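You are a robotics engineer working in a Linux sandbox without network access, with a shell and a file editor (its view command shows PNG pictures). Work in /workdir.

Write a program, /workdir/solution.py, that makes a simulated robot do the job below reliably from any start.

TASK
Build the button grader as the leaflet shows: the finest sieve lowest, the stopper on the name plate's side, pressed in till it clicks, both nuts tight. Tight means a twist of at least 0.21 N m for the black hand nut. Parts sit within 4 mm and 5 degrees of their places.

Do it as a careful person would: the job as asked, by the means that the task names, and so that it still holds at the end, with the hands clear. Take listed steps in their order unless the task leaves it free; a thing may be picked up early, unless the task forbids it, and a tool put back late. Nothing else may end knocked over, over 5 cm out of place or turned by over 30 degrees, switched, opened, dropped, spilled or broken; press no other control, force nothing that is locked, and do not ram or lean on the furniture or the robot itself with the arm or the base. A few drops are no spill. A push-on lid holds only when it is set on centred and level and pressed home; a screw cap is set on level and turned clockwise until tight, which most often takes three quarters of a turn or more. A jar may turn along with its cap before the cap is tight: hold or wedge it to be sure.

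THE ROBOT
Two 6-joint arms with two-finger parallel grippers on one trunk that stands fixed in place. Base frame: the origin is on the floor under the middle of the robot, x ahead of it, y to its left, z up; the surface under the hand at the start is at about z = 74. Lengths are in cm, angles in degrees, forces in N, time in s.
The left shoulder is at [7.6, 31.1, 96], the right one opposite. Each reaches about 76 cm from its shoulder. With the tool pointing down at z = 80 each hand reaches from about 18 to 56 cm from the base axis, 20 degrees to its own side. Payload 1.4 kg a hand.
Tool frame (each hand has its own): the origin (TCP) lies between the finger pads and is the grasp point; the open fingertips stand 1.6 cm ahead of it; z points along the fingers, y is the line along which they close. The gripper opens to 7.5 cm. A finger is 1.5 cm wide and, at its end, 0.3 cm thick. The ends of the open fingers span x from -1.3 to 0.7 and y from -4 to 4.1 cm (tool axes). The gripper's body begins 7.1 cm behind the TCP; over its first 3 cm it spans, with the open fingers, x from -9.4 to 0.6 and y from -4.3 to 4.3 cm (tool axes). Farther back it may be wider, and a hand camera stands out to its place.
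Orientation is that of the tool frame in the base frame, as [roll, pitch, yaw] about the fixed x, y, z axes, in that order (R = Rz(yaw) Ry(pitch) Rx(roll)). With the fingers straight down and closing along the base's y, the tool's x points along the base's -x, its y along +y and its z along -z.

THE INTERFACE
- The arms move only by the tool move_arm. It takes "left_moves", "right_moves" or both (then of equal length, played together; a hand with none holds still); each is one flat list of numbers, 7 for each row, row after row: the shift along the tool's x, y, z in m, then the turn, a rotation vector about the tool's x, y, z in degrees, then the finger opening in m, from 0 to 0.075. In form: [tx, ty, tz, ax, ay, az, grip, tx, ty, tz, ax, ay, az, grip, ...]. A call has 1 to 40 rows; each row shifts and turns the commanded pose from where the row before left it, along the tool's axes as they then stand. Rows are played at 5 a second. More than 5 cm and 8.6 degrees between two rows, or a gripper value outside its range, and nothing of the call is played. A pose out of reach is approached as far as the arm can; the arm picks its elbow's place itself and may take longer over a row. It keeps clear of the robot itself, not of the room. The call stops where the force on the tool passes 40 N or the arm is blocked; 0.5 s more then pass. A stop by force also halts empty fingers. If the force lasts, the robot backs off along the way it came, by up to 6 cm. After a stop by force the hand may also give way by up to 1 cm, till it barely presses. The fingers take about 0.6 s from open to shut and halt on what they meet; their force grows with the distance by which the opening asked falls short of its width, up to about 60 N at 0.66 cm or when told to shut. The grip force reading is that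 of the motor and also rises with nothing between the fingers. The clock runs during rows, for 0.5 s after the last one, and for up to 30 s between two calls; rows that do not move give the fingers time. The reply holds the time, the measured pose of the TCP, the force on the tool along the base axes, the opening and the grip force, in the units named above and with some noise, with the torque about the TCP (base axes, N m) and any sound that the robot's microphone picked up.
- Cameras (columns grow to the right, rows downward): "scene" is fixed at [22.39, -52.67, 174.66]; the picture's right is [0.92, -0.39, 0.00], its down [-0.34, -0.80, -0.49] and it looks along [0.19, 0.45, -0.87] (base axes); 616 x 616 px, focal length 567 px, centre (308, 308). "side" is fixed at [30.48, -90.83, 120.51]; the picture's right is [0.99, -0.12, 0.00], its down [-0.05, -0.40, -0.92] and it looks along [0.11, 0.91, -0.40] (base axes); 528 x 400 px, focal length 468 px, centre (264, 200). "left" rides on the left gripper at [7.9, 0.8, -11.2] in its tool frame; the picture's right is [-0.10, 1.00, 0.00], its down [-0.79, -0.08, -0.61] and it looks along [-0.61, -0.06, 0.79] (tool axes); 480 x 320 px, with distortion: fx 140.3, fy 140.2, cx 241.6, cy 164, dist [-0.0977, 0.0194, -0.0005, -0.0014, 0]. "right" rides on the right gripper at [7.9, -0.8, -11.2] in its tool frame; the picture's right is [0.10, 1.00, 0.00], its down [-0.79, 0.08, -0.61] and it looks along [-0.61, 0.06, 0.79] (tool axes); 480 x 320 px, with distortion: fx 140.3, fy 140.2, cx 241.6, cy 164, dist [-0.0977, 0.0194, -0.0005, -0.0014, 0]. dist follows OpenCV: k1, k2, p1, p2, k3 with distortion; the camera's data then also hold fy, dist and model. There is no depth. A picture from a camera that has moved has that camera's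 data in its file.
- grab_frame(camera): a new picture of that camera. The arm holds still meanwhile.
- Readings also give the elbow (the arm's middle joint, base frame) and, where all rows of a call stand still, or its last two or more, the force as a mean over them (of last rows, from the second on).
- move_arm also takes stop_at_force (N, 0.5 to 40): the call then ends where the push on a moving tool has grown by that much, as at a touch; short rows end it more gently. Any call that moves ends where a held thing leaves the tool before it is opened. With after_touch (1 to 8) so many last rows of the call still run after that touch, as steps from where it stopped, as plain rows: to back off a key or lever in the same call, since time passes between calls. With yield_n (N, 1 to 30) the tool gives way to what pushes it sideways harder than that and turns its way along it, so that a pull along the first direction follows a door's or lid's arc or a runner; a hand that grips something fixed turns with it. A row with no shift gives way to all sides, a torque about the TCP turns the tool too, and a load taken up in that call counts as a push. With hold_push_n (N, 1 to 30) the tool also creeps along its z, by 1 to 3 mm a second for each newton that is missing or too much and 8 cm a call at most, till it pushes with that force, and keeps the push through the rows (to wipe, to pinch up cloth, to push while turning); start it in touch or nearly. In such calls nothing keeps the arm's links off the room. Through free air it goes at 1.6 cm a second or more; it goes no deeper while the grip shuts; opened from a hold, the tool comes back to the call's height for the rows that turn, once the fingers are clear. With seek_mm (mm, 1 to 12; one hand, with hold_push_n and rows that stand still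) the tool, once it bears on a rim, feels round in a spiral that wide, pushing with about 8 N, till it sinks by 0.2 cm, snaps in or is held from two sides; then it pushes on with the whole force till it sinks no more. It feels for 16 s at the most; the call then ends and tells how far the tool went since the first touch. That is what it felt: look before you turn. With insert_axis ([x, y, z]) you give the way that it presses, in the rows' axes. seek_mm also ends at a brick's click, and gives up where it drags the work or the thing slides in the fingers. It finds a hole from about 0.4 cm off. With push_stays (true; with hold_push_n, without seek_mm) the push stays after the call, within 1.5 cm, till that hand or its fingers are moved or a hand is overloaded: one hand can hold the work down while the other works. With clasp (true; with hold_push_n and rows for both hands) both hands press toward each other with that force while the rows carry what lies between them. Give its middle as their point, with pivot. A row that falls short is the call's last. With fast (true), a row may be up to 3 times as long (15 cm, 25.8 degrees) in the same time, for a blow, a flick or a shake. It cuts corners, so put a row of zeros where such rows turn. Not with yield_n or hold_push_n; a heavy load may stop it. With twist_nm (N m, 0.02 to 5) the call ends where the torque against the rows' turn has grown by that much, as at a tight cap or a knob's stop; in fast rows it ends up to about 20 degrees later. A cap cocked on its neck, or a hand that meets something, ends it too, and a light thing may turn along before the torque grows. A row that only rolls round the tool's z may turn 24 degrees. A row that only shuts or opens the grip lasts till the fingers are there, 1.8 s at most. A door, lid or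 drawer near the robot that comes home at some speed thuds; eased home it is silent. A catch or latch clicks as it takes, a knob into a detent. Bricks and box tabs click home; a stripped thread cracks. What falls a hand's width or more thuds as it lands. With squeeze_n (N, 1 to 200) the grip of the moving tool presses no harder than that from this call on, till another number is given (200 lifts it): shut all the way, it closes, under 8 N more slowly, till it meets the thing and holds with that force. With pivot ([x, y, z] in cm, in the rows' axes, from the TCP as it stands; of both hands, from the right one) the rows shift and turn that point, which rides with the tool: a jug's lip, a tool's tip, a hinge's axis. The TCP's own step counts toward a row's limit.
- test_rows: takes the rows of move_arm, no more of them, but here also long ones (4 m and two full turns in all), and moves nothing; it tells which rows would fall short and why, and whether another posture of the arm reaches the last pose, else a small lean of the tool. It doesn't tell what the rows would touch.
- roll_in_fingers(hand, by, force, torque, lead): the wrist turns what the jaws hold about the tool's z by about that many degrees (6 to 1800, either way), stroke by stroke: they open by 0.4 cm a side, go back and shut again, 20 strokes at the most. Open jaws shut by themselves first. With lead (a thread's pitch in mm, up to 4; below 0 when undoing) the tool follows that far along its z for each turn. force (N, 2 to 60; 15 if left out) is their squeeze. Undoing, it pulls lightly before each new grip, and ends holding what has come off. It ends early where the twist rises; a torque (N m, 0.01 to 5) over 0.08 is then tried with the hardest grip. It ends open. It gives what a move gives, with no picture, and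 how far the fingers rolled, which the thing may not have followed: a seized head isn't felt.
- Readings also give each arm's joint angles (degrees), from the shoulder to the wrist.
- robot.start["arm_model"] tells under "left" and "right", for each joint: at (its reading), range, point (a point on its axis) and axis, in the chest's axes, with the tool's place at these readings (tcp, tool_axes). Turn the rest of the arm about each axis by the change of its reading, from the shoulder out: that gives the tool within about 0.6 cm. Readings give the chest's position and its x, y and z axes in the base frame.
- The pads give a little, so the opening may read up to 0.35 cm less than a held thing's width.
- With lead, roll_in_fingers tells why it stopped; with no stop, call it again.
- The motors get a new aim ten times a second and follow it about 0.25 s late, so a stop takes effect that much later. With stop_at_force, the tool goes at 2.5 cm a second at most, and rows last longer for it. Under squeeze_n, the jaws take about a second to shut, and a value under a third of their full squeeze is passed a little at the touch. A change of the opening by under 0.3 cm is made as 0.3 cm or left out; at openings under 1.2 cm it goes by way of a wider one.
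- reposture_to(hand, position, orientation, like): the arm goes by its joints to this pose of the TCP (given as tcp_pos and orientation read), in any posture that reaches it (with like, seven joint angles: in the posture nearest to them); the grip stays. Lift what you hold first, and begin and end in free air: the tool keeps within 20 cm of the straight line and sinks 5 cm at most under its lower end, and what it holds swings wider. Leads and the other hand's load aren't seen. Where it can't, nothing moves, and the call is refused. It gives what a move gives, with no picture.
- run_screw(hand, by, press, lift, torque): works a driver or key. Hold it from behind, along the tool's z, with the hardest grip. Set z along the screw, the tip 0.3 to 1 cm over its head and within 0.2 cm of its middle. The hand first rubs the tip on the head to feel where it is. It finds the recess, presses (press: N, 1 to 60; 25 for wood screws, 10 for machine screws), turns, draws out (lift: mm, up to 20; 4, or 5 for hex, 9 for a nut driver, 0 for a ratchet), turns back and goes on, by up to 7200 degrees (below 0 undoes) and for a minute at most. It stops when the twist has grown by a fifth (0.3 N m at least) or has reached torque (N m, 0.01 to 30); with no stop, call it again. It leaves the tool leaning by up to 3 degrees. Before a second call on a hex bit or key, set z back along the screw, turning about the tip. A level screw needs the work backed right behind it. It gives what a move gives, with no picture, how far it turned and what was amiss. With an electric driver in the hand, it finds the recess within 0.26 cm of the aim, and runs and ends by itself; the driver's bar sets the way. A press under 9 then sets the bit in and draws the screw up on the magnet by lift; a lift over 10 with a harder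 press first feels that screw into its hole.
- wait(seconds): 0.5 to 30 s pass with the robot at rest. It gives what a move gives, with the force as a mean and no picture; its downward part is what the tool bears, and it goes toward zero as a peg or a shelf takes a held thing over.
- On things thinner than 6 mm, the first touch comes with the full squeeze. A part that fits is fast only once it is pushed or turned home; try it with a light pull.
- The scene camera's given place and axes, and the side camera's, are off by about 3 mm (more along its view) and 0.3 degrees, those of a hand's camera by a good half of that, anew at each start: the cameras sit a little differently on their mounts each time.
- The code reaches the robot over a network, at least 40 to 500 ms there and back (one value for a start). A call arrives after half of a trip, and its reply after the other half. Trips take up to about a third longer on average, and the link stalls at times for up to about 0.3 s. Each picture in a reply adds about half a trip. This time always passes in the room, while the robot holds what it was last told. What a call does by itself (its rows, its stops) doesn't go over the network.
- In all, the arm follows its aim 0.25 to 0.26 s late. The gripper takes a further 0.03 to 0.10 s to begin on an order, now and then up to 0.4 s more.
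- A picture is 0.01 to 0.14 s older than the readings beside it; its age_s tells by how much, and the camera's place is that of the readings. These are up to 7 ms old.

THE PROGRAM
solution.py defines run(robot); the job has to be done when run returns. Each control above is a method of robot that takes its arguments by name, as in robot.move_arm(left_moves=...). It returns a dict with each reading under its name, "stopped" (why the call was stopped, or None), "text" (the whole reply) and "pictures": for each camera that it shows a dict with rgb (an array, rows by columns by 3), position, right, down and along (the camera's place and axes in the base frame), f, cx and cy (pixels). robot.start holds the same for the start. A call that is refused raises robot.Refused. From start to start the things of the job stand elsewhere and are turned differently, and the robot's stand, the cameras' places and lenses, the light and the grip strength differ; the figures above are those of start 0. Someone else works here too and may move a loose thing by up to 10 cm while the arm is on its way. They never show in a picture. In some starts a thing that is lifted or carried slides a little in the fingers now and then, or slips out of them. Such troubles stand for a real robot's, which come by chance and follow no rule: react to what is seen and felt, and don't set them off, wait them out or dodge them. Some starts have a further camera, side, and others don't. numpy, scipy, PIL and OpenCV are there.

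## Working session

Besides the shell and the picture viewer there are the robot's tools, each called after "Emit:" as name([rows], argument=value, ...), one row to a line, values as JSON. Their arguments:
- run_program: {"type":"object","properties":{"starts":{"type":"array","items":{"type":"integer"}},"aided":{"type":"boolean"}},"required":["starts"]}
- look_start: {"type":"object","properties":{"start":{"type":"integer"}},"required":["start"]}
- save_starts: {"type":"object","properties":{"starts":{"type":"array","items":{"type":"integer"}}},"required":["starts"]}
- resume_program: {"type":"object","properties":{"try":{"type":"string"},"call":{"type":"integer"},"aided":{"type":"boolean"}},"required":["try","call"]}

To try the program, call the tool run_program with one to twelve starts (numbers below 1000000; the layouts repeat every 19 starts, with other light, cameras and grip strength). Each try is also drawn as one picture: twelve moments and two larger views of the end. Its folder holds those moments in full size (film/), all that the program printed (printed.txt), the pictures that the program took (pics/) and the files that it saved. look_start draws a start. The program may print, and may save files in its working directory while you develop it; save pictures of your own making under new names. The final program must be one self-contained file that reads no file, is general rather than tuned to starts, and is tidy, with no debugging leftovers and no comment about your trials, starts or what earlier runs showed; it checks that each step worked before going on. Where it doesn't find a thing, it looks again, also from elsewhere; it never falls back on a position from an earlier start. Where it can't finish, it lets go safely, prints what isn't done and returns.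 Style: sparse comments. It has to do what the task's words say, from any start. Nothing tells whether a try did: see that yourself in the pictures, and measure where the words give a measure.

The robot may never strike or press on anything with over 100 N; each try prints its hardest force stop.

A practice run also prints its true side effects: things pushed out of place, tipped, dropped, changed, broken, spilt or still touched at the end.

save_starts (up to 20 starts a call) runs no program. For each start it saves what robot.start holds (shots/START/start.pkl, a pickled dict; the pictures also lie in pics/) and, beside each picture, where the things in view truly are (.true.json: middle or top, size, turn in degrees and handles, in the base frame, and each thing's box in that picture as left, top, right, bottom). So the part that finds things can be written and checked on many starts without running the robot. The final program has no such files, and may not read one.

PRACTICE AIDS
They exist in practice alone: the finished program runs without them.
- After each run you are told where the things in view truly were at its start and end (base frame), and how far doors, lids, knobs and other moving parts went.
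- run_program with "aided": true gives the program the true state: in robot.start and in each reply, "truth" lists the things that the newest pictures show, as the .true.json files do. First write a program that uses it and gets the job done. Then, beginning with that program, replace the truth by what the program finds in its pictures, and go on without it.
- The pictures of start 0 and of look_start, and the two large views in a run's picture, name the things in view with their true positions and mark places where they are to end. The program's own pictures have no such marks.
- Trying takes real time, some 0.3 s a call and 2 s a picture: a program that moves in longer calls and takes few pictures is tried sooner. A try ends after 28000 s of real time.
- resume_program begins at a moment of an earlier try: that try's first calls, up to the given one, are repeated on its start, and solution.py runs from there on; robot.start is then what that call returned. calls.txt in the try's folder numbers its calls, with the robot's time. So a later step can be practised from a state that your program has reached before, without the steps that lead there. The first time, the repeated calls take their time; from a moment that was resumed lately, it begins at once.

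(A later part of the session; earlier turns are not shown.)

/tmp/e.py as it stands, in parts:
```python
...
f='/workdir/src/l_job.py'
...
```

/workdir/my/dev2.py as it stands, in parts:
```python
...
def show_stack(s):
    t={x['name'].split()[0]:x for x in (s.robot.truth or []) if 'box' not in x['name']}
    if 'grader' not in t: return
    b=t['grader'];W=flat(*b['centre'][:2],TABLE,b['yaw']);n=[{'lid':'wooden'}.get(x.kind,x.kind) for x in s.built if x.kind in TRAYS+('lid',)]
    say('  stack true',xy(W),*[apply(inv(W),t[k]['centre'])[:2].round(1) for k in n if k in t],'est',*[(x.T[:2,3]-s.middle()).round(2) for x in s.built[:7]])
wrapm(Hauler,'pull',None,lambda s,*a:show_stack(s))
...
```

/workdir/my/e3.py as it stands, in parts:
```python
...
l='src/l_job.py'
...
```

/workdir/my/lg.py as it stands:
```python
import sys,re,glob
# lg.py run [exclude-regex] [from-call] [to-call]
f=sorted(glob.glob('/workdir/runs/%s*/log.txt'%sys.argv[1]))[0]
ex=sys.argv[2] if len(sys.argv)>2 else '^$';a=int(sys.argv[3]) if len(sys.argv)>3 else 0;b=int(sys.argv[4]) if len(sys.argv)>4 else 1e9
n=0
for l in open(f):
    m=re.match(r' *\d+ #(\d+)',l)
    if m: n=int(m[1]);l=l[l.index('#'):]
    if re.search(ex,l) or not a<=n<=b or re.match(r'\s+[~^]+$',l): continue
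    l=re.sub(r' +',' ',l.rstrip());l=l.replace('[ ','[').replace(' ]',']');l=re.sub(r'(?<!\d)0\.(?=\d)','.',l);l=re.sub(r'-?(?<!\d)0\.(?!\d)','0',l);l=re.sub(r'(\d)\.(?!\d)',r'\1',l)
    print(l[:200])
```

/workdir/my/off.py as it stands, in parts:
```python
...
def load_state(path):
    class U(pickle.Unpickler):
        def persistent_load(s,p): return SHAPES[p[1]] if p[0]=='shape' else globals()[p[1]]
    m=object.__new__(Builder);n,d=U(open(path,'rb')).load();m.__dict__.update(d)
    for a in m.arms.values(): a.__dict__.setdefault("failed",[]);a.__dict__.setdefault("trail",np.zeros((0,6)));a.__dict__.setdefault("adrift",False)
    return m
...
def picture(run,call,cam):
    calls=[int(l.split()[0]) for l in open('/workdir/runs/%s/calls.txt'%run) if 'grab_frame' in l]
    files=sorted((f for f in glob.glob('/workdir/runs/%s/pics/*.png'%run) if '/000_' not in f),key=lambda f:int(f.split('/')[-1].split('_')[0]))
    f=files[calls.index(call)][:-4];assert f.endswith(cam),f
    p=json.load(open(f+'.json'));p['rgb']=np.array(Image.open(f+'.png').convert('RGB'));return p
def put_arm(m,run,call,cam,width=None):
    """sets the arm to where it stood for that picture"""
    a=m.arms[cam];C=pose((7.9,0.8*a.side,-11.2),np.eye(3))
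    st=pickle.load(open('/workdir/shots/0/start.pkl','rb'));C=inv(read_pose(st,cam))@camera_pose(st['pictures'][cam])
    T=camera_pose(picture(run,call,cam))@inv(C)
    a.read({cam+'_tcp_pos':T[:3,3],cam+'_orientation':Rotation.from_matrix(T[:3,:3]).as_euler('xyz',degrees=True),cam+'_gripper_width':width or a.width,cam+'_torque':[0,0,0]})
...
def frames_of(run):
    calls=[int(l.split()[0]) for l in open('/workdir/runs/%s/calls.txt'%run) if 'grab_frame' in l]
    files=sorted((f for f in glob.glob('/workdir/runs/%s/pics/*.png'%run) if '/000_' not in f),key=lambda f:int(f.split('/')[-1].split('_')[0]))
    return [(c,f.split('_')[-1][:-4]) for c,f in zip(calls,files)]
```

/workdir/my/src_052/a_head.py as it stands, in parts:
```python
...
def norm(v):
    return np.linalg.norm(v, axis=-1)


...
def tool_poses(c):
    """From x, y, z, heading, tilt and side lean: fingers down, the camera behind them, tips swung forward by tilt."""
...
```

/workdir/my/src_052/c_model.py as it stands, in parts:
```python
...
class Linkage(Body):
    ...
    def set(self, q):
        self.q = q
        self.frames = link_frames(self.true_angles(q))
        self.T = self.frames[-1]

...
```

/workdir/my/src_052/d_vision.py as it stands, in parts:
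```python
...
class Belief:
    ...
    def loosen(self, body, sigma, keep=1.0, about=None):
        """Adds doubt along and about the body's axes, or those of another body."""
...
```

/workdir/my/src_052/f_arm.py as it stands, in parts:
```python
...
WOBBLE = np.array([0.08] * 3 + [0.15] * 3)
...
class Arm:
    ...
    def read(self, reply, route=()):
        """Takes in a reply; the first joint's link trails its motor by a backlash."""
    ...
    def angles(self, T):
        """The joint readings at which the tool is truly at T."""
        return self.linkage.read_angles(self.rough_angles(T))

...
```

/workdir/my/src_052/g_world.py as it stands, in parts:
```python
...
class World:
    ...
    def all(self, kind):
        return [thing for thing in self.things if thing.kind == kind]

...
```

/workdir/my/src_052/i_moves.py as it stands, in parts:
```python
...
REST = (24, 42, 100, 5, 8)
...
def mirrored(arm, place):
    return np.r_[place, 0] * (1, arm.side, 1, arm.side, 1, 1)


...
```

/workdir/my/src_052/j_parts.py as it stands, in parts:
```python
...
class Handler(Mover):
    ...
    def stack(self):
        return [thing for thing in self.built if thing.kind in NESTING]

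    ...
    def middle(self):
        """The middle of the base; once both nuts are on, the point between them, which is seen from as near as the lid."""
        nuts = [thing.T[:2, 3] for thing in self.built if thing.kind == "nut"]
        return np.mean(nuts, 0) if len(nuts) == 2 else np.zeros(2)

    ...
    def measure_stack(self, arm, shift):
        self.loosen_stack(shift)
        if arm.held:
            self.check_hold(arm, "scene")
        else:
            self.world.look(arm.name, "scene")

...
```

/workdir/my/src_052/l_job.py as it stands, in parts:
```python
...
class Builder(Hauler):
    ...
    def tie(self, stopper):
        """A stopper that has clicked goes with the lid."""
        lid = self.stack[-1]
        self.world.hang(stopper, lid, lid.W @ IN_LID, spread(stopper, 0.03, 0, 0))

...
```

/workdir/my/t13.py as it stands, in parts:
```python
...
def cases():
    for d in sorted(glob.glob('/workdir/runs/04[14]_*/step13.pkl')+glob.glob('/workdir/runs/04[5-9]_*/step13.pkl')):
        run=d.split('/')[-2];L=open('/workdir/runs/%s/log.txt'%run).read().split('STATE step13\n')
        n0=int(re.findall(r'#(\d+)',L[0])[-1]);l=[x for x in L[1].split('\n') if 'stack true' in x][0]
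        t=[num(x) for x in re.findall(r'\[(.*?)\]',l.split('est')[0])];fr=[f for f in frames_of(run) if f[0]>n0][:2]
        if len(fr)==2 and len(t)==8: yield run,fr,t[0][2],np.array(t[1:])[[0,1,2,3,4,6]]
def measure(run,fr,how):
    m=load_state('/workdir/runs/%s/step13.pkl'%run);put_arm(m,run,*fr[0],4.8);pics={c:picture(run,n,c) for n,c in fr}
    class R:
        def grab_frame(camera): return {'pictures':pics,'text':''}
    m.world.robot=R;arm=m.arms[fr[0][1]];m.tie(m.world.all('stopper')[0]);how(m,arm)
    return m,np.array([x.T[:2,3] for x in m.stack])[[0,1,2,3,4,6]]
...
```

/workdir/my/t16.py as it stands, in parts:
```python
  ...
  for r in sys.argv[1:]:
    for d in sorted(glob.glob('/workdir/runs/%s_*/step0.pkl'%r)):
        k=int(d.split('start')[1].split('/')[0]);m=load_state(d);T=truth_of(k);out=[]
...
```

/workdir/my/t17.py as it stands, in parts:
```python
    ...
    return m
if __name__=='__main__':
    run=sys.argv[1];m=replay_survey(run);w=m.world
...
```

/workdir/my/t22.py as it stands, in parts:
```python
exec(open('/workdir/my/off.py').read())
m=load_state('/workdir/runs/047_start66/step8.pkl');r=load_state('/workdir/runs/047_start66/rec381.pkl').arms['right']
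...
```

View /tmp/a.png

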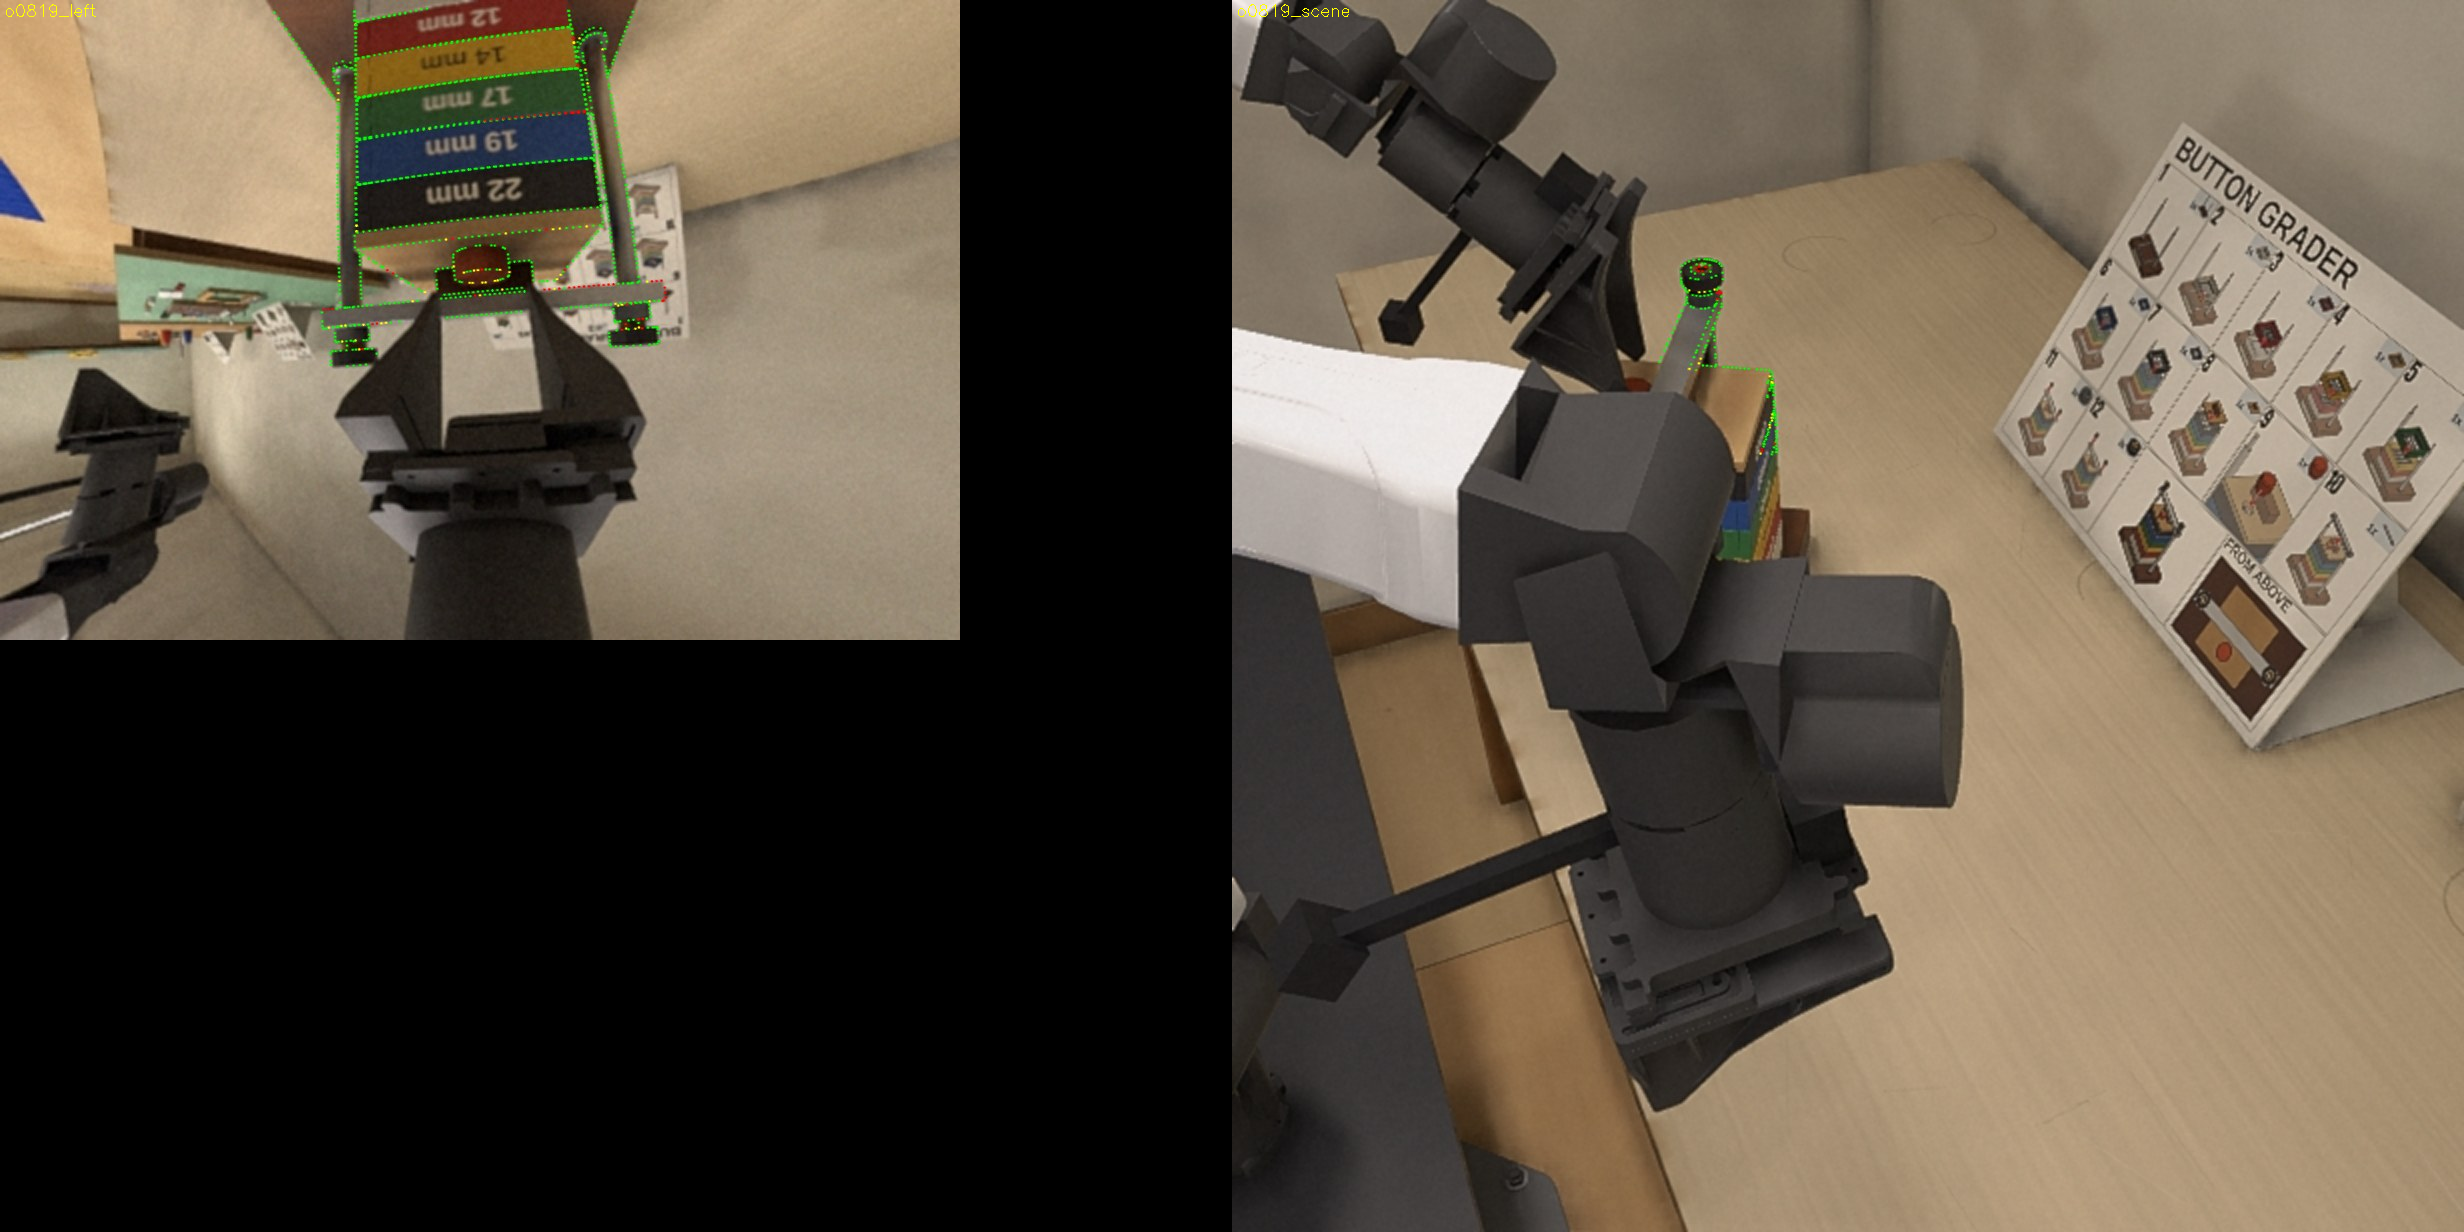

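```bash
cd /workdir && export OMP_NUM_THREADS=1 OPENBLAS_NUM_THREADS=1; cat > my/t26.py <<'E'
exec(open('/workdir/my/off.py').read())
import re,copy as cp
num=lambda s:np.array([float(x) for x in s.split()])
def case(run):
    L=open('/workdir/runs/%s/log.txt'%run).read().split('\n')
    i=[k for k,l in enumerate(L) if l.endswith('STATE step13')]
    if not i: return
    n=int(L[i[0]].split('#')[1].split()[0])
    st=[l for l in L[i[0]:] if 'stack true' in l]
    t=[num(x) for x in re.findall(r'\[(.*?)\]',st[1].split('stack true')[1].split('est')[0])]
    if len(t)<8: return
    fr=[f for f in frames_of(run) if f[0]>n][:2]
    if fr[1][1]!='scene': return
    return fr,np.array(t[1:])[[0,1,2,3,4,6]],t[0][2]
def measure(run,fr,how):
    m=load_state('/workdir/runs/%s/step13.pkl'%run);w=m.world
    m.tie(w.all('stopper')[0]);hand=fr[0][1]
    other=w.other(m.arms[hand])
    if norm(other.place-mirrored(other,REST))>6: other.linkage.set(other.angles(tool_poses(mirrored(other,REST))))
    put_arm(m,run,fr[0][0],hand,4.8);m.belief.loosen(m.arms[hand].hand,WOBBLE,0.05)
    pics={c:picture(run,n,c) for n,c in fr}
    class R:
        def grab_frame(camera): return {'pictures':{camera:pics[camera]},'text':''}
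    w.robot=R
    how(m,m.arms[hand])
    return np.array([x.T[:2,3]-m.middle() for x in m.stack])[[0,1,2,3,4,6]]
def shear(m,s):
    """correlated doubt: each joint of the stack may have slid"""
    B=m.belief
    for j in range(len(m.stack)):
        for ax in (0,1):
            v=np.zeros(len(B.cov))
            for th in m.stack[j:]: v[B.slots[th].start:B.slots[th].start+3]=th.T[ax,:3]*s
            B.cov+=np.outer(v,v)
HOW=dict(now=lambda m,a:m.measure_stack(a,0.15),twice=lambda m,a:(m.measure_stack(a,0.15),m.measure_stack(a,0.15)),wide=lambda m,a:m.measure_stack(a,0.4),
  shear=lambda m,a:(shear(m,0.1),m.measure_stack(a,0.05)))
if __name__=='__main__':
  res={k:[] for k in HOW};out=[]
  for r in sys.argv[1:]:
    for d in sorted(glob.glob('/workdir/runs/%s_*'%r)):
        run=d.split('/')[-1];c=case(run)
        if not c: continue
        fr,T,yaw=c;E={k:measure(run,fr,h) for k,h in HOW.items()}
        out.append((run,T,E))
        print(run,'lid true',T[-1],*['%s %s'%(k,e[-1]) for k,e in E.items()],flush=True)
  pickle.dump(out,open('/tmp/t26.pkl','wb'))
  T=np.array([o[1] for o in out])
  for k in HOW:
    E=np.array([o[2][k] for o in out]);print(k,'rms',np.sqrt(((E-T)**2).mean(0)).T,'slope',(E[:,3:]*T[:,3:]).sum((0,1))/(T[:,3:]**2).sum((0,1)))
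E
timeout 575 python3 my/t26.py 052 051 049 | tail -50
```

```text
052_start100 lid true [0.1 0.1] now [0.12 0.07] twice [0.12 0.07] wide [0.12 0.07] shear [0.12 0.08]
052_start101 lid true [-0.   0.3] now [-0.05  0.31] twice [-0.05  0.31] wide [-0.06  0.31] shear [-0.05  0.31]
052_start102 lid true [ 0.1 -0.1] now [ 0.06 -0.09] twice [ 0.06 -0.09] wide [ 0.06 -0.09] shear [ 0.06 -0.09]
052_start103 lid true [-0.2 -0.1] now [-0.23 -0.17] twice [-0.23 -0.18] wide [-0.23 -0.17] shear [-0.23 -0.17]
052_start104 lid true [-0.1  0.1] now [-0.07  0.14] twice [-0.07  0.14] wide [-0.07  0.14] shear [-0.08  0.13]
052_start105 lid true [ 0. -0.] now [-0.03  0.09] twice [-0.03  0.09] wide [-0.03  0.08] shear [-0.03  0.09]
052_start106 lid true [-0.  -0.4] now [ 0.01 -0.16] twice [ 0.02 -0.2 ] wide [ 0.02 -0.16] shear [ 0.02 -0.19]
052_start107 lid true [ 0.  -0.3] now [ 0.01 -0.23] twice [ 0.01 -0.25] wide [ 0.01 -0.25] shear [ 0.01 -0.24]
052_start108 lid true [-0.  -0.2] now [-0.02 -0.17] twice [-0.02 -0.18] wide [-0.02 -0.18] shear [-0.02 -0.18]
052_start109 lid true [-0.1 -0.1] now [-0.08 -0.12] twice [-0.08 -0.12] wide [-0.08 -0.13] shear [-0.08 -0.11]
052_start98 lid true [-0.  -0.2] now [-0.02 -0.22] twice [-0.02 -0.23] wide [-0.02 -0.22] shear [-0.03 -0.22]
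052_start99 lid true [0. 0.] now [-0.01  0.04] twice [-0.01  0.04] wide [-0.    0.07] shear [-0.01  0.04]
051_start86 lid true [-0.  -0.2] now [ 0.  -0.2] twice [-0.  -0.2] wide [ 0.01 -0.2 ] shear [ 0.  -0.2]
051_start87 lid true [ 0.  -0.1] now [ 0.09 -0.05] twice [ 0.09 -0.06] wide [ 0.09 -0.05] shear [ 0.09 -0.05]
051_start88 lid true [-0.1 -0.1] now [-0.06  0.01] twice [-0.06  0.  ] wide [-0.06 -0.  ] shear [-0.06  0.  ]
051_start89 lid true [ 0.  -0.3] now [-0.06 -0.28] twice [-0.06 -0.29] wide [-0.06 -0.28] shear [-0.07 -0.28]
051_start90 lid true [-0.1 -0.2] now [-0.09 -0.15] twice [-0.09 -0.15] wide [-0.1  -0.16] shear [-0.1  -0.16]
051_start91 lid true [0. 0.] now [ 0.02 -0.05] twice [ 0.02 -0.05] wide [ 0.02 -0.05] shear [ 0.02 -0.05]
051_start92 lid true [0. 0.] now [-0.07 -0.02] twice [-0.07 -0.02] wide [-0.07 -0.02] shear [-0.07 -0.02]
051_start93 lid true [-0.   0.2] now [-0.08  0.16] twice [-0.08  0.17] wide [-0.08  0.16] shear [-0.07  0.16]
051_start94 lid true [-0.1  0.1] now [-0.05  0.13] twice [-0.05  0.13] wide [-0.05  0.15] shear [-0.05  0.13]
051_start95 lid true [-0.1 -0.2] now [-0.15 -0.14] twice [-0.14 -0.15] wide [-0.15 -0.15] shear [-0.14 -0.14]
051_start96 lid true [ 0.1 -0.4] now [ 0.2  -0.41] twice [ 0.19 -0.42] wide [ 0.21 -0.43] shear [ 0.19 -0.42]
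051_start97 lid true [ 0.  -0.1] now [ 0.06 -0.16] twice [ 0.07 -0.16] wide [ 0.06 -0.16] shear [ 0.06 -0.16]
049_start72 lid true [ 0.  -0.1] now [-0.04 -0.16] twice [-0.04 -0.16] wide [-0.04 -0.17] shear [-0.04 -0.17]
049_start74 lid true [ 0. -0.] now [-0.    0.06] twice [-0.    0.06] wide [0.   0.06] shear [-0.    0.06]
049_start75 lid true [0.  0.1] now [-0.07  0.07] twice [-0.07  0.07] wide [-0.07  0.07] shear [-0.06  0.07]
049_start76 lid true [-0.2  0.3] now [-0.27  0.26] twice [-0.26  0.27] wide [-0.26  0.28] shear [-0.27  0.27]
049_start77 lid true [ 0.1 -0.2] now [ 0.17 -0.15] twice [ 0.17 -0.15] wide [ 0.18 -0.15] shear [ 0.16 -0.15]
049_start78 lid true [-0.1 -0.2] now [-0.09 -0.13] twice [-0.09 -0.13] wide [-0.09 -0.13] shear [-0.09 -0.13]
049_start79 lid true [-0.  -0.2] now [ 0.05 -0.29] twice [ 0.05 -0.31] wide [ 0.06 -0.3 ] shear [ 0.05 -0.3 ]
049_start80 lid true [-0.1 -0.2] now [-0.12 -0.17] twice [-0.13 -0.17] wide [-0.12 -0.17] shear [-0.12 -0.17]
049_start81 lid true [-0.1  0.1] now [-0.08  0.14] twice [-0.08  0.14] wide [-0.08  0.14] shear [-0.09  0.14]
049_start83 lid true [-0.  -0.2] now [-0.02 -0.15] twice [-0.02 -0.16] wide [-0.02 -0.15] shear [-0.02 -0.15]
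049_start84 lid true [0.  0.2] now [0.07 0.23] twice [0.08 0.22] wide [0.07 0.22] shear [0.07 0.22]
now rms [[0.09 0.06 0.05 0.06 0.05 0.05]
 [0.09 0.05 0.05 0.06 0.07 0.06]] slope [0.93 0.81]
twice rms [[0.1  0.06 0.05 0.06 0.05 0.05]
 [0.1  0.05 0.05 0.06 0.07 0.06]] slope [0.92 0.84]
wide rms [[0.12 0.06 0.05 0.06 0.05 0.05]
 [0.12 0.05 0.05 0.06 0.08 0.06]] slope [0.94 0.82]
shear rms [[0.08 0.06 0.05 0.06 0.05 0.05]
 [0.07 0.05 0.05 0.06 0.07 0.06]] slope [0.93 0.83]
```

```bash
cd /workdir && python3 my/lg.py 045_start44 'stops so far|reach|stack true' | grep -n "stopper\|TROUBLE\|search\|free_fit" | head -40 | cut -c1-200; ls runs/045_start44/*.pkl | tr '\n' ' ' | sed 's/runs.045_start44.//g'
```

```text
1:#1 search ['blue', 'bar', 'stopper', 'nut', 'buffer']
2:#30 search []
50:#103 set_aside stopper
51:#103 detour stopper .0
52:#103 pick stopper [36.5 8.4 0] left .0 5
53:#105 sight stopper [39 37] rel [-19.41 13.6 .1 .22 .12 110.37] TRUE [-19.47 13.45 .09] -58.0 0
54:#107 sight stopper [43 40] rel [-19.4 13.6 .1 .21 .12 110.37] TRUE [-19.47 13.45 .09] -58.0 0
56:#111 sight stopper [28 26] rel [-19.34 13.59 .1 .22 .11 110.36] TRUE [-19.33 13.47 .09] -58.0 0
57:#113 sight stopper [27 24] rel [-19.27 13.43 4.05 .67 .07 110.38] TRUE [-19.32 13.33 4.09] -58.0 0 hand [.08 -.08 -.04 .19 -.34 -.14]
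59:#116 sight stopper [32 30] rel [-9.86 25.16 3.1 -.98 .39 131.65] TRUE [-10.1 25.03 3.09] -36.0 1 hand [.09 -.09 -.01 .03 0 -.14]
61:#121 sight stopper [40 37] rel [-9.99 25.15 .05 .23 .08 131.91] TRUE [-10.16 24.95 .09] -36.0 0
89:#203 TROUBLE a move was stopped: stopped in row 9 (left hand): the held thing left the tool; the commanded pose is now the measured one
94:#212 search []
166:#342 TROUBLE the black is not where it was
171:#348 free_fit black 1.8 [48.2 -21.3 87.5] z 74.8 lean 7
172:#348 search []
225:#486 == stopper
226:#486 pick stopper [36.3 23.1 171.5] left 4.7 30
227:#488 sight stopper [43 5] rel [19.39 13.96 .1 .15 -.09 -4.54] TRUE [10 20.38 .09] -59.0 0
228:#488 TROUBLE the stopper is not where it was
232:#491 == stopper
233:#494 free_fit stopper 1.2 [37 21.3 71.8] z 74.3 lean 7
234:#494 search ['stopper']
235:#496 free_fit stopper 1.2 [37 21.2 71.7] z 74.3 lean 6
236:#496 search ['stopper']
237:#498 free_fit stopper 1.2 [37 21.2 71.9] z 74.3 lean 6
238:#498 search []
239:#498 pick stopper [37 21.2 71.9] left 6.8 30
240:#501 sight stopper [70 50] rel [17.75 12.77 .37 2.96 -3.66 -44.04] TRUE [10 20.38 .09] -59.0 0
241:#504 sight stopper [71 45] rel [17.72 12.77 .37 2.55 -2.86 -44.04] TRUE [10 20.38 .09] -59.0 0
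243:#510 sight stopper [35 22] rel [17.91 12.9 .56 1.37 -3.91 -44.08] TRUE [10 20.38 .09] -59.0 0
244:#512 sight stopper [34 18] rel [17.95 12.68 4.68 .92 -3.97 -44.12] TRUE [10 20.38 .09] -59.0 0 hand [.06 .24 .29 -.63 -1.51 -.24]
246:#516 sight stopper [41 21] rel [.09 -2.73 20.62 .48 .01 .41] TRUE [10 20.38 .09] -59.0 0 hand [.04 .2 .11 -.6 -1.51 -.24]
247:#521 sight stopper [26 13] rel [-.18 -3 20.1 .33 .92 1.53] TRUE [10 20.38 .09] -59.0 0 hand [.04 .21 .12 -.57 -1.32 -.24]
248:#523 sight stopper [21 11] rel [-.16 -2.94 19.51 1.16 .65 1.52] TRUE [10 20.38 .09] -59.0 0 hand [.05 .21 .13 -.4 -1.33 -.24]
250:#525 sight stopper [21 11] rel [-.25 -3.09 19.55 -.04 -.13 -.13] TRUE [10 20.38 .09] -59.0 0 hand [.05 .21 .14 -.18 -1.33 -.24]
251:#529 sight stopper [35 17] rel [-.24 -2.9 20.1 .52 .49 .71] TRUE [10 20.38 .09] -59.0 0 hand [.05 .21 .14 -.04 -1 -.24]
252:#536 sight stopper [37 19] rel [-.21 -3.08 20.18 .34 .11 .37] TRUE [10 20.38 .09] -59.0 0 hand [.05 .22 .13 -.3 -.97 -.24]
253:#538 sight stopper [22 11] rel [-.28 -3.16 19.87 .44 .55 1.09] TRUE [10 20.38 .09] -59.0 0 hand [.05 .22 .13 -.39 -.7 -.24]
255:#540 sight stopper [19 10] rel [-.16 -3.16 19.48 -.32 .27 .31] TRUE [10 20.38 .09] -59.0 0 hand [.05 .22 .15 -.25 -.76 -.24]
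cen236.pkl cen277.pkl cen307.pkl cen335.pkl cen391.pkl cen475.pkl cen55.pkl in7.pkl rec203.pkl rec342.pkl rec488.pkl rec609.pkl rec677.pkl rec699.pkl rec721.pkl rec745.pkl step0.pkl step1.pkl step1_1.pkl step2.pkl step3.pkl step4.pkl step5.pkl step5_1.pkl step6.pkl step7.pkl step7_1.pkl step7_2.pkl step7_3.pkl step7_4.pkl step7_5.pkl 
```

```bash
cd /workdir && ls && wc -l src/*.py && cat mk.sh && diff -r src my/src_052 && echo same
```

```text
__pycache__
log.txt
mk.sh
my
pics
runs
shots
solution.py
src
start0
   106 src/a_head.py
    55 src/b_kin.py
   175 src/c_model.py
   247 src/d_vision.py
   100 src/e_find.py
   173 src/f_arm.py
   198 src/g_world.py
   216 src/h_plan.py
   121 src/i_moves.py
   363 src/j_parts.py
   175 src/k_base.py
   292 src/l_job.py
  2221 total
#!/bin/sh
cat src/*.py my/dev.py my/dev2.py "$@" > solution.py
same
```

```bash
cd /workdir && cat src/a_head.py src/b_kin.py src/c_model.py
```

```text
"""Builds the button grader: pan, five sieves, lid, stopper, cross bar, buffers and nuts."""
import collections
import contextlib
import copy
import functools
import itertools
import re

import cv2
import numpy as np
from scipy import fft
from scipy.sparse.csgraph import dijkstra
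from scipy.spatial import ConvexHull
from scipy.spatial.transform import Rotation

TABLE = 74.0
UP = np.array([0.0, 0.0, 1.0])
HANDS = ("left", "right")


class Trouble(Exception):
    """A step did not work out."""


class NoWay(Trouble):
    """No clear path was found."""


# ---------------------------------------------------------------- poses (cm, degrees)

def rot(vector):
    return cv2.Rodrigues(np.radians(np.asarray(vector, float)))[0]


def rotvec(R):
    return Rotation.from_matrix(R).as_rotvec(degrees=True)


def pose(p=(0, 0, 0), R=None):
    T = np.eye(4)
    T[:3, 3] = p
    if R is not None:
        T[:3, :3] = R
    return T


def flat(x, y, z, yaw=0.0):
    return pose((x, y, z), rot((0, 0, yaw)))


def inv(T):
    return pose(-T[:3, :3].T @ T[:3, 3], T[:3, :3].T)


def apply(T, P):
    return np.asarray(P, float) @ T[:3, :3].T + T[:3, 3]


def twist(x):
    return pose(x[:3], rot(x[3:]))


def untwist(T):
    return np.r_[T[:3, 3], rotvec(T[:3, :3])]


def shifted(T, d):
    return pose(d) @ T


def raised(T, height):
    return shifted(T, (0, 0, height))


def yaw_of(T):
    return np.degrees(np.arctan2(T[1, 0], T[0, 0]))


def lean_of(T):
    return np.degrees(np.arccos(np.clip(T[2, 2], -1, 1)))


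def wrap(angle, period=360.0):
    return (angle + period / 2) % period - period / 2


def norm(v):
    return np.linalg.norm(v, axis=-1)


def unit(v):
    return v / np.maximum(norm(v), 1e-9)[..., None]


def tool_poses(c):
    """From x, y, z, heading, tilt and side lean: fingers down, the camera behind them, tips swung forward by tilt."""
    c = np.asarray(c, float)
    T = np.zeros(c.shape[:-1] + (4, 4)) + np.eye(4)
    R = Rotation.from_euler("ZYX", (c[..., 3:] * (1, -1, 1)).reshape(-1, 3), degrees=True).as_matrix()
    T[..., :3, :3], T[..., :3, 3] = R.reshape(c.shape[:-1] + (3, 3)) * (-1, 1, -1), c[..., :3]
    return T


def coordinates(T):
    angles = Rotation.from_matrix(T[..., :3, :3].reshape(-1, 3, 3) * (-1, 1, -1)).as_euler("ZYX", degrees=True)
    return np.concatenate([T[..., :3, 3], angles.reshape(T.shape[:-2] + (3,)) * (1, -1, 1)], -1)


# ---------------------------------------------------------------- arm geometry

LINKS = ((0, 0, 0), (2, 0, 0), (0, 0, 26.4), (24.5, 0, 6), (7.4, 0, 0), (0, 0, 0))
AXES = (2, 1, 1, 1, 2, 0)
FLANGE = pose((16.63, 0, -4.4), np.array([[0, 0, 1.0], [0, 1, 0], [-1, 0, 0]]))
LOWEST = np.array([-100, -60, 30, -86, -80, -116.0])
HIGHEST = np.array([100, 105, 165, 86, 80, 116.0])
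MASSES = ((1, (0, 0, 13), 1.2), (2, (12, 0, 5), 1.0), (3, (4, 0, 2), 0.45), (4, (2, 0, 0), 0.4), (5, (8, 0, -0.5), 0.7))


def link_frames(q):
    """Frames of the six links and the tool, from the shoulder, for any array of joint angles."""
    a = np.radians(q - np.array([0, 0, 90, 0, 0, 0]))
    T, frames = np.eye(4), []
    for j, (offset, axis) in enumerate(zip(LINKS, AXES)):
        M = np.zeros(a.shape[:-1] + (4, 4)) + pose(offset)
        u, v = (axis + 1) % 3, (axis + 2) % 3
        M[..., u, u] = M[..., v, v] = np.cos(a[..., j])
        M[..., v, u] = np.sin(a[..., j])
        M[..., u, v] = -M[..., v, u]
        T = T @ M
        frames.append(T)
    return frames + [T @ FLANGE]


def joint_angles(T):
    """Inverse of link_frames; a pose out of reach gives a straight elbow."""
    F = T @ inv(FLANGE)
    w = F[..., :3, 3]
    turn = np.arctan2(w[..., 1], w[..., 0])
    c, s = np.cos(turn)[..., None], np.sin(turn)[..., None]
    out, across, up = c * F[..., 0, :3] + s * F[..., 1, :3], c * F[..., 1, :3] - s * F[..., 0, :3], F[..., 2, :3]
    pitch = np.arctan2(-up[..., 0], out[..., 0])
    r = norm(w[..., :2]) - 2 - 7.4 * np.cos(pitch)
    h = w[..., 2] + 7.4 * np.sin(pitch)
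    upper, fore = 26.4, np.hypot(24.5, 6)
    bend = np.arccos(np.clip((r * r + h * h - upper ** 2 - fore ** 2) / (2 * upper * fore), -1, 1))
    shoulder = np.arctan2(r, h) - np.arctan2(fore * np.sin(bend), upper + fore * np.cos(bend))
    elbow = bend + np.arctan2(6, 24.5)
    return np.degrees(np.stack([turn, shoulder, elbow, pitch + np.pi / 2 - shoulder - elbow,
                                np.arcsin(np.clip(across[..., 0], -1, 1)),
                                np.arctan2(-across[..., 2], across[..., 1])], -1))


def gravity_torques(q):
    frames = link_frames(q)
    torque = np.zeros(q.shape)
    for link, centre, mass in MASSES:
        P = frames[link][..., :3, :] @ np.r_[centre, 1]
        for j in range(1, min(link, 4) + 1):
            lever, axis = P - frames[j][..., :3, 3], frames[j][..., :3, AXES[j]]
            torque[..., j] += 0.0981 * mass * (lever[..., 0] * axis[..., 1] - lever[..., 1] * axis[..., 0])
    return torque


# ---------------------------------------------------------------- shapes of the things

# Lightness, redness and blueness against the table's: of a top face, then of a side face.
PAINTS = dict(
    table=(0, 0, 0, 0, 0, 0), white=(0.18, -0.08, 0.25, -0.26, -0.05, 0.17),
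    red=(-0.52, 0.72, -0.32, -1.05, 0.9, -0.5), yellow=(-0.13, 0.09, -0.85, -0.92, 0.17, -1.4),
    green=(-0.51, -0.55, 0.09, -1.05, -0.66, 0.03), blue=(-0.46, -0.36, 1.05, -1.06, -0.47, 1.25),
    black=(-0.85, -0.06, 0.24, -1.4, -0.04, 0.17), mesh=(-0.3, -0.07, 0.23, -0.6, -0.04, 0.1),
    floor=(-0.4, -0.1, 0.29, -0.6, -0.05, 0.15), walnut=(-0.7, 0.25, -0.24, -1.12, 0.26, -0.38),
    pine=(-0.17, 0.12, -0.29, -0.5, 0.13, -0.33), handle=(-0.63, 0.3, -0.4, -1.2, 0.34, -0.6),
    frame=(-0.25, -0.06, 0.27, -0.7, 0.03, 0.1), rod=(-0.3, -0.05, 0.17, -0.48, 0.04, -0.02),
    bar=(0.1, -0.1, 0.32, -0.29, -0.02, 0.08), hole=(-0.7, -0.03, 0.1, -0.7, -0.03, 0.1),
    rubber=(-0.25, -0.09, 0.29, -0.68, -0.03, 0.1), orange=(-0.39, 0.64, -0.7, -0.97, 0.7, -0.95),
    brass=(-0.3, 0.08, -0.55, -0.7, 0.15, -0.8), plate=(-0.3, 0.02, -0.03, -0.3, 0.02, -0.03),
    nut=(-0.85, -0.04, 0.13, -1.3, -0.02, 0.08), robot=(-1.0, -0.05, 0.2, -1.2, -0.05, 0.2))
PAINT = {name: k for k, name in enumerate(PAINTS)}
TOP_TONE, SIDE_TONE = np.split(np.array(list(PAINTS.values())), 2, 1)
SHINY = np.isin(list(PAINTS), ("mesh", "frame", "rod", "bar", "hole", "brass", "plate"))
TONE_SPREAD = np.c_[0.27 + 0.15 * SHINY, (0.05, 0.07) + 0.25 * np.abs(TOP_TONE[:, 1:]) + (0.03, 0.1) * np.abs(TOP_TONE[:, :1])]
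TONE_SPREAD[PAINT["nut"]] = (0.42, 0.1, 0.25)

TRAYS = ("white", "red", "yellow", "green", "blue", "black")
NESTING = TRAYS + ("lid",)
KIT = dict(dict.fromkeys(TRAYS[1:] + ("base", "white", "lid", "bar", "stopper"), 1), nut=2, buffer=2)
ROD_X, ROD_SHOULDER, ROD_TOP = 9.2, 21.5, 24.7
PITCH, DECK, HOLE_Y = 2.5, 3.2, -3.0


def box(x, y, heights, paint, at=(0, 0)):
    return np.array([[-x, -y], [x, -y], [x, y], [-x, y]], float) + at, heights, paint


def disc(r, heights, paint, at=(0, 0)):
    a = np.arange(24) * np.pi / 12
    return np.c_[np.cos(a), np.sin(a)] * r * 1.005 + at, heights, paint


def walls(heights, paint):
    return [box(5.69, 0.4, heights, paint, (0, s * 5.29)) for s in (1, -1)] + \
           [box(0.4, 5.69, heights, paint, (s * 5.29, 0)) for s in (1, -1)]


def slab(xs, ys, zs):
    return list(itertools.product(xs, ys, zs))


class Shape:
    """Convex solids for casting rays, and points along their edges."""

    def __init__(self, prisms=(), hulls=()):
        self.solids, corners, edges = [], [], []
        for outline, (low, high), paint in prisms:
            following = np.roll(outline, -1, 0)
            along = unit(following - outline)
            normal = np.c_[along[:, 1], -along[:, 0], 0 * along[:, 0]]
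            offsets = np.r_[(normal[:, :2] * outline).sum(1), high, -low]
            self.solids.append((np.vstack([normal, UP, -UP]), offsets, PAINT[paint]))
            for j, (a, b) in enumerate(zip(outline, following)):
                corners += [(*a, low), (*a, high)]
                edges.append((np.r_[a, high], np.r_[b, high], normal[j], UP))
                if high - low > 0.05:
                    edges.append((np.r_[a, low], np.r_[b, low], normal[j], -UP))
                    edges.append((np.r_[a, low], np.r_[a, high], normal[j], normal[j - 1]))
        for points in hulls:
            planes = np.unique(ConvexHull(points).equations.round(4), axis=0)
            self.solids.append((planes[:, :3], -planes[:, 3], PAINT["robot"]))
            corners += list(points)
        rows = []
        for a, b, one, other in edges:
            count = int(np.ceil(norm(b - a) / 0.3))
            rows += [np.r_[a + (b - a) * (j + 0.5) / count, (b - a) / count, one, other] for j in range(count)]
        self.points, self.steps, self.face_a, self.face_b = np.split(np.reshape(rows, (-1, 12)), 4, 1)
        self.rank = np.arange(len(rows)) * 0.618034 % 1
        self.low, self.high = np.min(corners, 0), np.max(corners, 0)
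        self.middle = (self.low + self.high) / 2
        self.radius = norm(corners - self.middle).max()


def make_shapes():
    rods = [disc(r, heights, paint, (s * ROD_X, 0)) for s in (1, -1) for r, heights, paint in (
        (1.03, (DECK, 3.67), "frame"), (0.68, (DECK, ROD_SHOULDER), "rod"), (0.38, (ROD_SHOULDER, ROD_TOP), "rod"))]
    parts = {kind: walls((0.5, 3.0), kind) + [box(4.89, 4.89, (0, 0.85), "floor" if kind == "white" else "mesh")]
             for kind in TRAYS}
    parts.update(
        base=[box(11.47, 6.97, (0.35, DECK), "walnut"), box(5.55, 0.01, (0.76, 2.77), "plate", (0, -6.98))]
        + walls((DECK, 3.8), "frame") + rods,
        lid=[box(5.7, 5.7, (0.5, 1.35), "pine"), box(2.95, 1.04, (1.35, 3.0), "handle"),
             disc(1.2, (1.35, 1.36), "hole", (0, HOLE_Y))],
        bar=[box(10.79, 1.09, (0, 1.2), "bar")] + [disc(0.45, (1.2, 1.21), "hole", (s * ROD_X, 0)) for s in (1, -1)],
        buffer=[disc(1.08, (0, 1.0), "rubber"), disc(0.45, (1.0, 1.01), "hole")],
        nut=[disc(1.46, (0.6, 1.6), "nut"), disc(0.78, (1.6, 1.61), "brass"), disc(0.38, (1.6, 1.62), "nut")],
        stopper=[disc(1.48, (0.8, 2.02), "orange"), disc(1.07, (0, 0.8), "orange")])
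    return {kind: Shape(prisms) for kind, prisms in parts.items()}


SHAPES = make_shapes()

# Upright blocks that stand for the things as obstacles: x, half length, half width, rounding, bottom, top.
BLOCKS = dict({kind: [(0, 5.7, 5.7, 0, 0, 3.0)] for kind in TRAYS},
              base=[(0, 11.5, 7, 0, 0, 3.8)] + [(s * ROD_X, 0, 0, r, 0, top) for s in (1, -1)
                                                for r, top in ((0.7, ROD_SHOULDER), (0.4, ROD_TOP))],
              lid=[(0, 5.7, 5.7, 0, 0, 1.4), (0, 3, 1.05, 0, 0, 3.1)], bar=[(0, 10.8, 1.1, 0, 0, 1.2)],
              handle=[(0, 3, 1.05, 0, 0, 3.1)],
              buffer=[(0, 0, 0, 1.1, 0, 1.0)], nut=[(0, 0, 0, 1.5, 0, 1.6)], stopper=[(0, 0, 0, 1.5, 0, 2.2)])


@functools.lru_cache(None)
def gripper_shape(width):
    finger = ((0.8, -0.1, 1.7), (-1.4, -0.1, 1.7), (0.8, 0.4, 1.7), (-1.4, 0.4, 1.7), (0.9, -0.1, -7), (0.9, 2.4, -7),
              (0.9, 2.2, -5.2), (-9.4, -0.1, -5), (-9.4, 1.5, -5), (-9.4, -0.1, -7), (-9.4, 2, -7))
    return Shape(hulls=[[(x, s * (width / 2 + y), z) for x, y, z in finger] for s in (1, -1)]
                 + [slab((0.9, -9.4), (-4.6, 4.6), (-6.2, -10)), slab((-1.2, -7.6), (-3.2, 3.2), (-10, -25))])


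# The upper arm, the forearm and the wrist, as they hide things from a camera.
LIMBS = (Shape(hulls=[slab((-3.5, 3.5), (-4, 4), (0, 26))]),
         Shape(hulls=[slab((-4, 6), (-4.8, 4.8), (-4, 8)), slab((6, 28), (-3.5, 3.5), (2.5, 9.5))]),
         Shape(hulls=[slab((0, 11), (-3.5, 3.5), (-3, 9))]))


class Body:
    """A frame that hangs on another one, or on the room."""
    size = 6

    def __init__(self, T=None, parent=None, kind=None, shape=None):
        self.T = np.eye(4) if T is None else T
        self.parent, self.kind, self.shape = parent, kind, SHAPES.get(kind, shape)

    @property
    def W(self):
        return self.T if self.parent is None else self.parent.W @ self.T

    def chain(self):
        return [self] + (self.parent.chain() if self.parent else [])

    def motion(self):
        """Velocity at the room's origin and spin (radians) for a unit of each unknown."""
        W = self.W
        axes, spins = W[:3, :3].T, np.radians(W[:3, :3].T)
        return np.block([[axes, 0 * axes], [np.cross(W[:3, 3], spins), spins]]).T

    def nudge(self, x):
        self.T = self.T @ twist(x)


class Linkage(Body):
    """The joints of an arm: they stand off their readings and sag under weight."""
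    size = 12

    def __init__(self, shoulder):
        super().__init__(parent=shoulder)
        self.error, self.q = np.r_[np.zeros(6), 0, 0.045, 0.048, 0.2, 0.93, 0], None

    def true_angles(self, q):
        return q + self.error[:6] + self.error[6:] * gravity_torques(q)

    def read_angles(self, true):
        return true - self.error[:6] - self.error[6:] * gravity_torques(true - self.error[:6])

    def set(self, q):
        self.q = q
        self.frames = link_frames(self.true_angles(q))
        self.T = self.frames[-1]

    def motion(self):
        frames = self.parent.W @ np.array(self.frames[:6])
        spins = np.radians(frames[np.arange(6), :3, AXES])
        joints = np.c_[np.cross(frames[:, :3, 3], spins), spins].T
        return np.c_[joints, joints * gravity_torques(self.q)]

    def nudge(self, x):
        self.error = self.error + x
        self.set(self.q)
```

```bash
cd /workdir && cat src/*.py > solution.py && python3 -c "import solution" && grep -n "truth\|open(\|pickle\|np.save\|imwrite" solution.py; python3 -m pyflakes solution.py 2>&1 | head; grep -c "" solution.py; grep -n "print(" solution.py
```

```text
python3.13: No module named pyflakes
2221
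2199:                print("Setback:", trouble)
2207:        print("Stopped:", why)
2209:        print("Not done:", "fitting " + ", ".join(left) if left else "the last check of the stack")
2219:        print("The button grader is built.")
```

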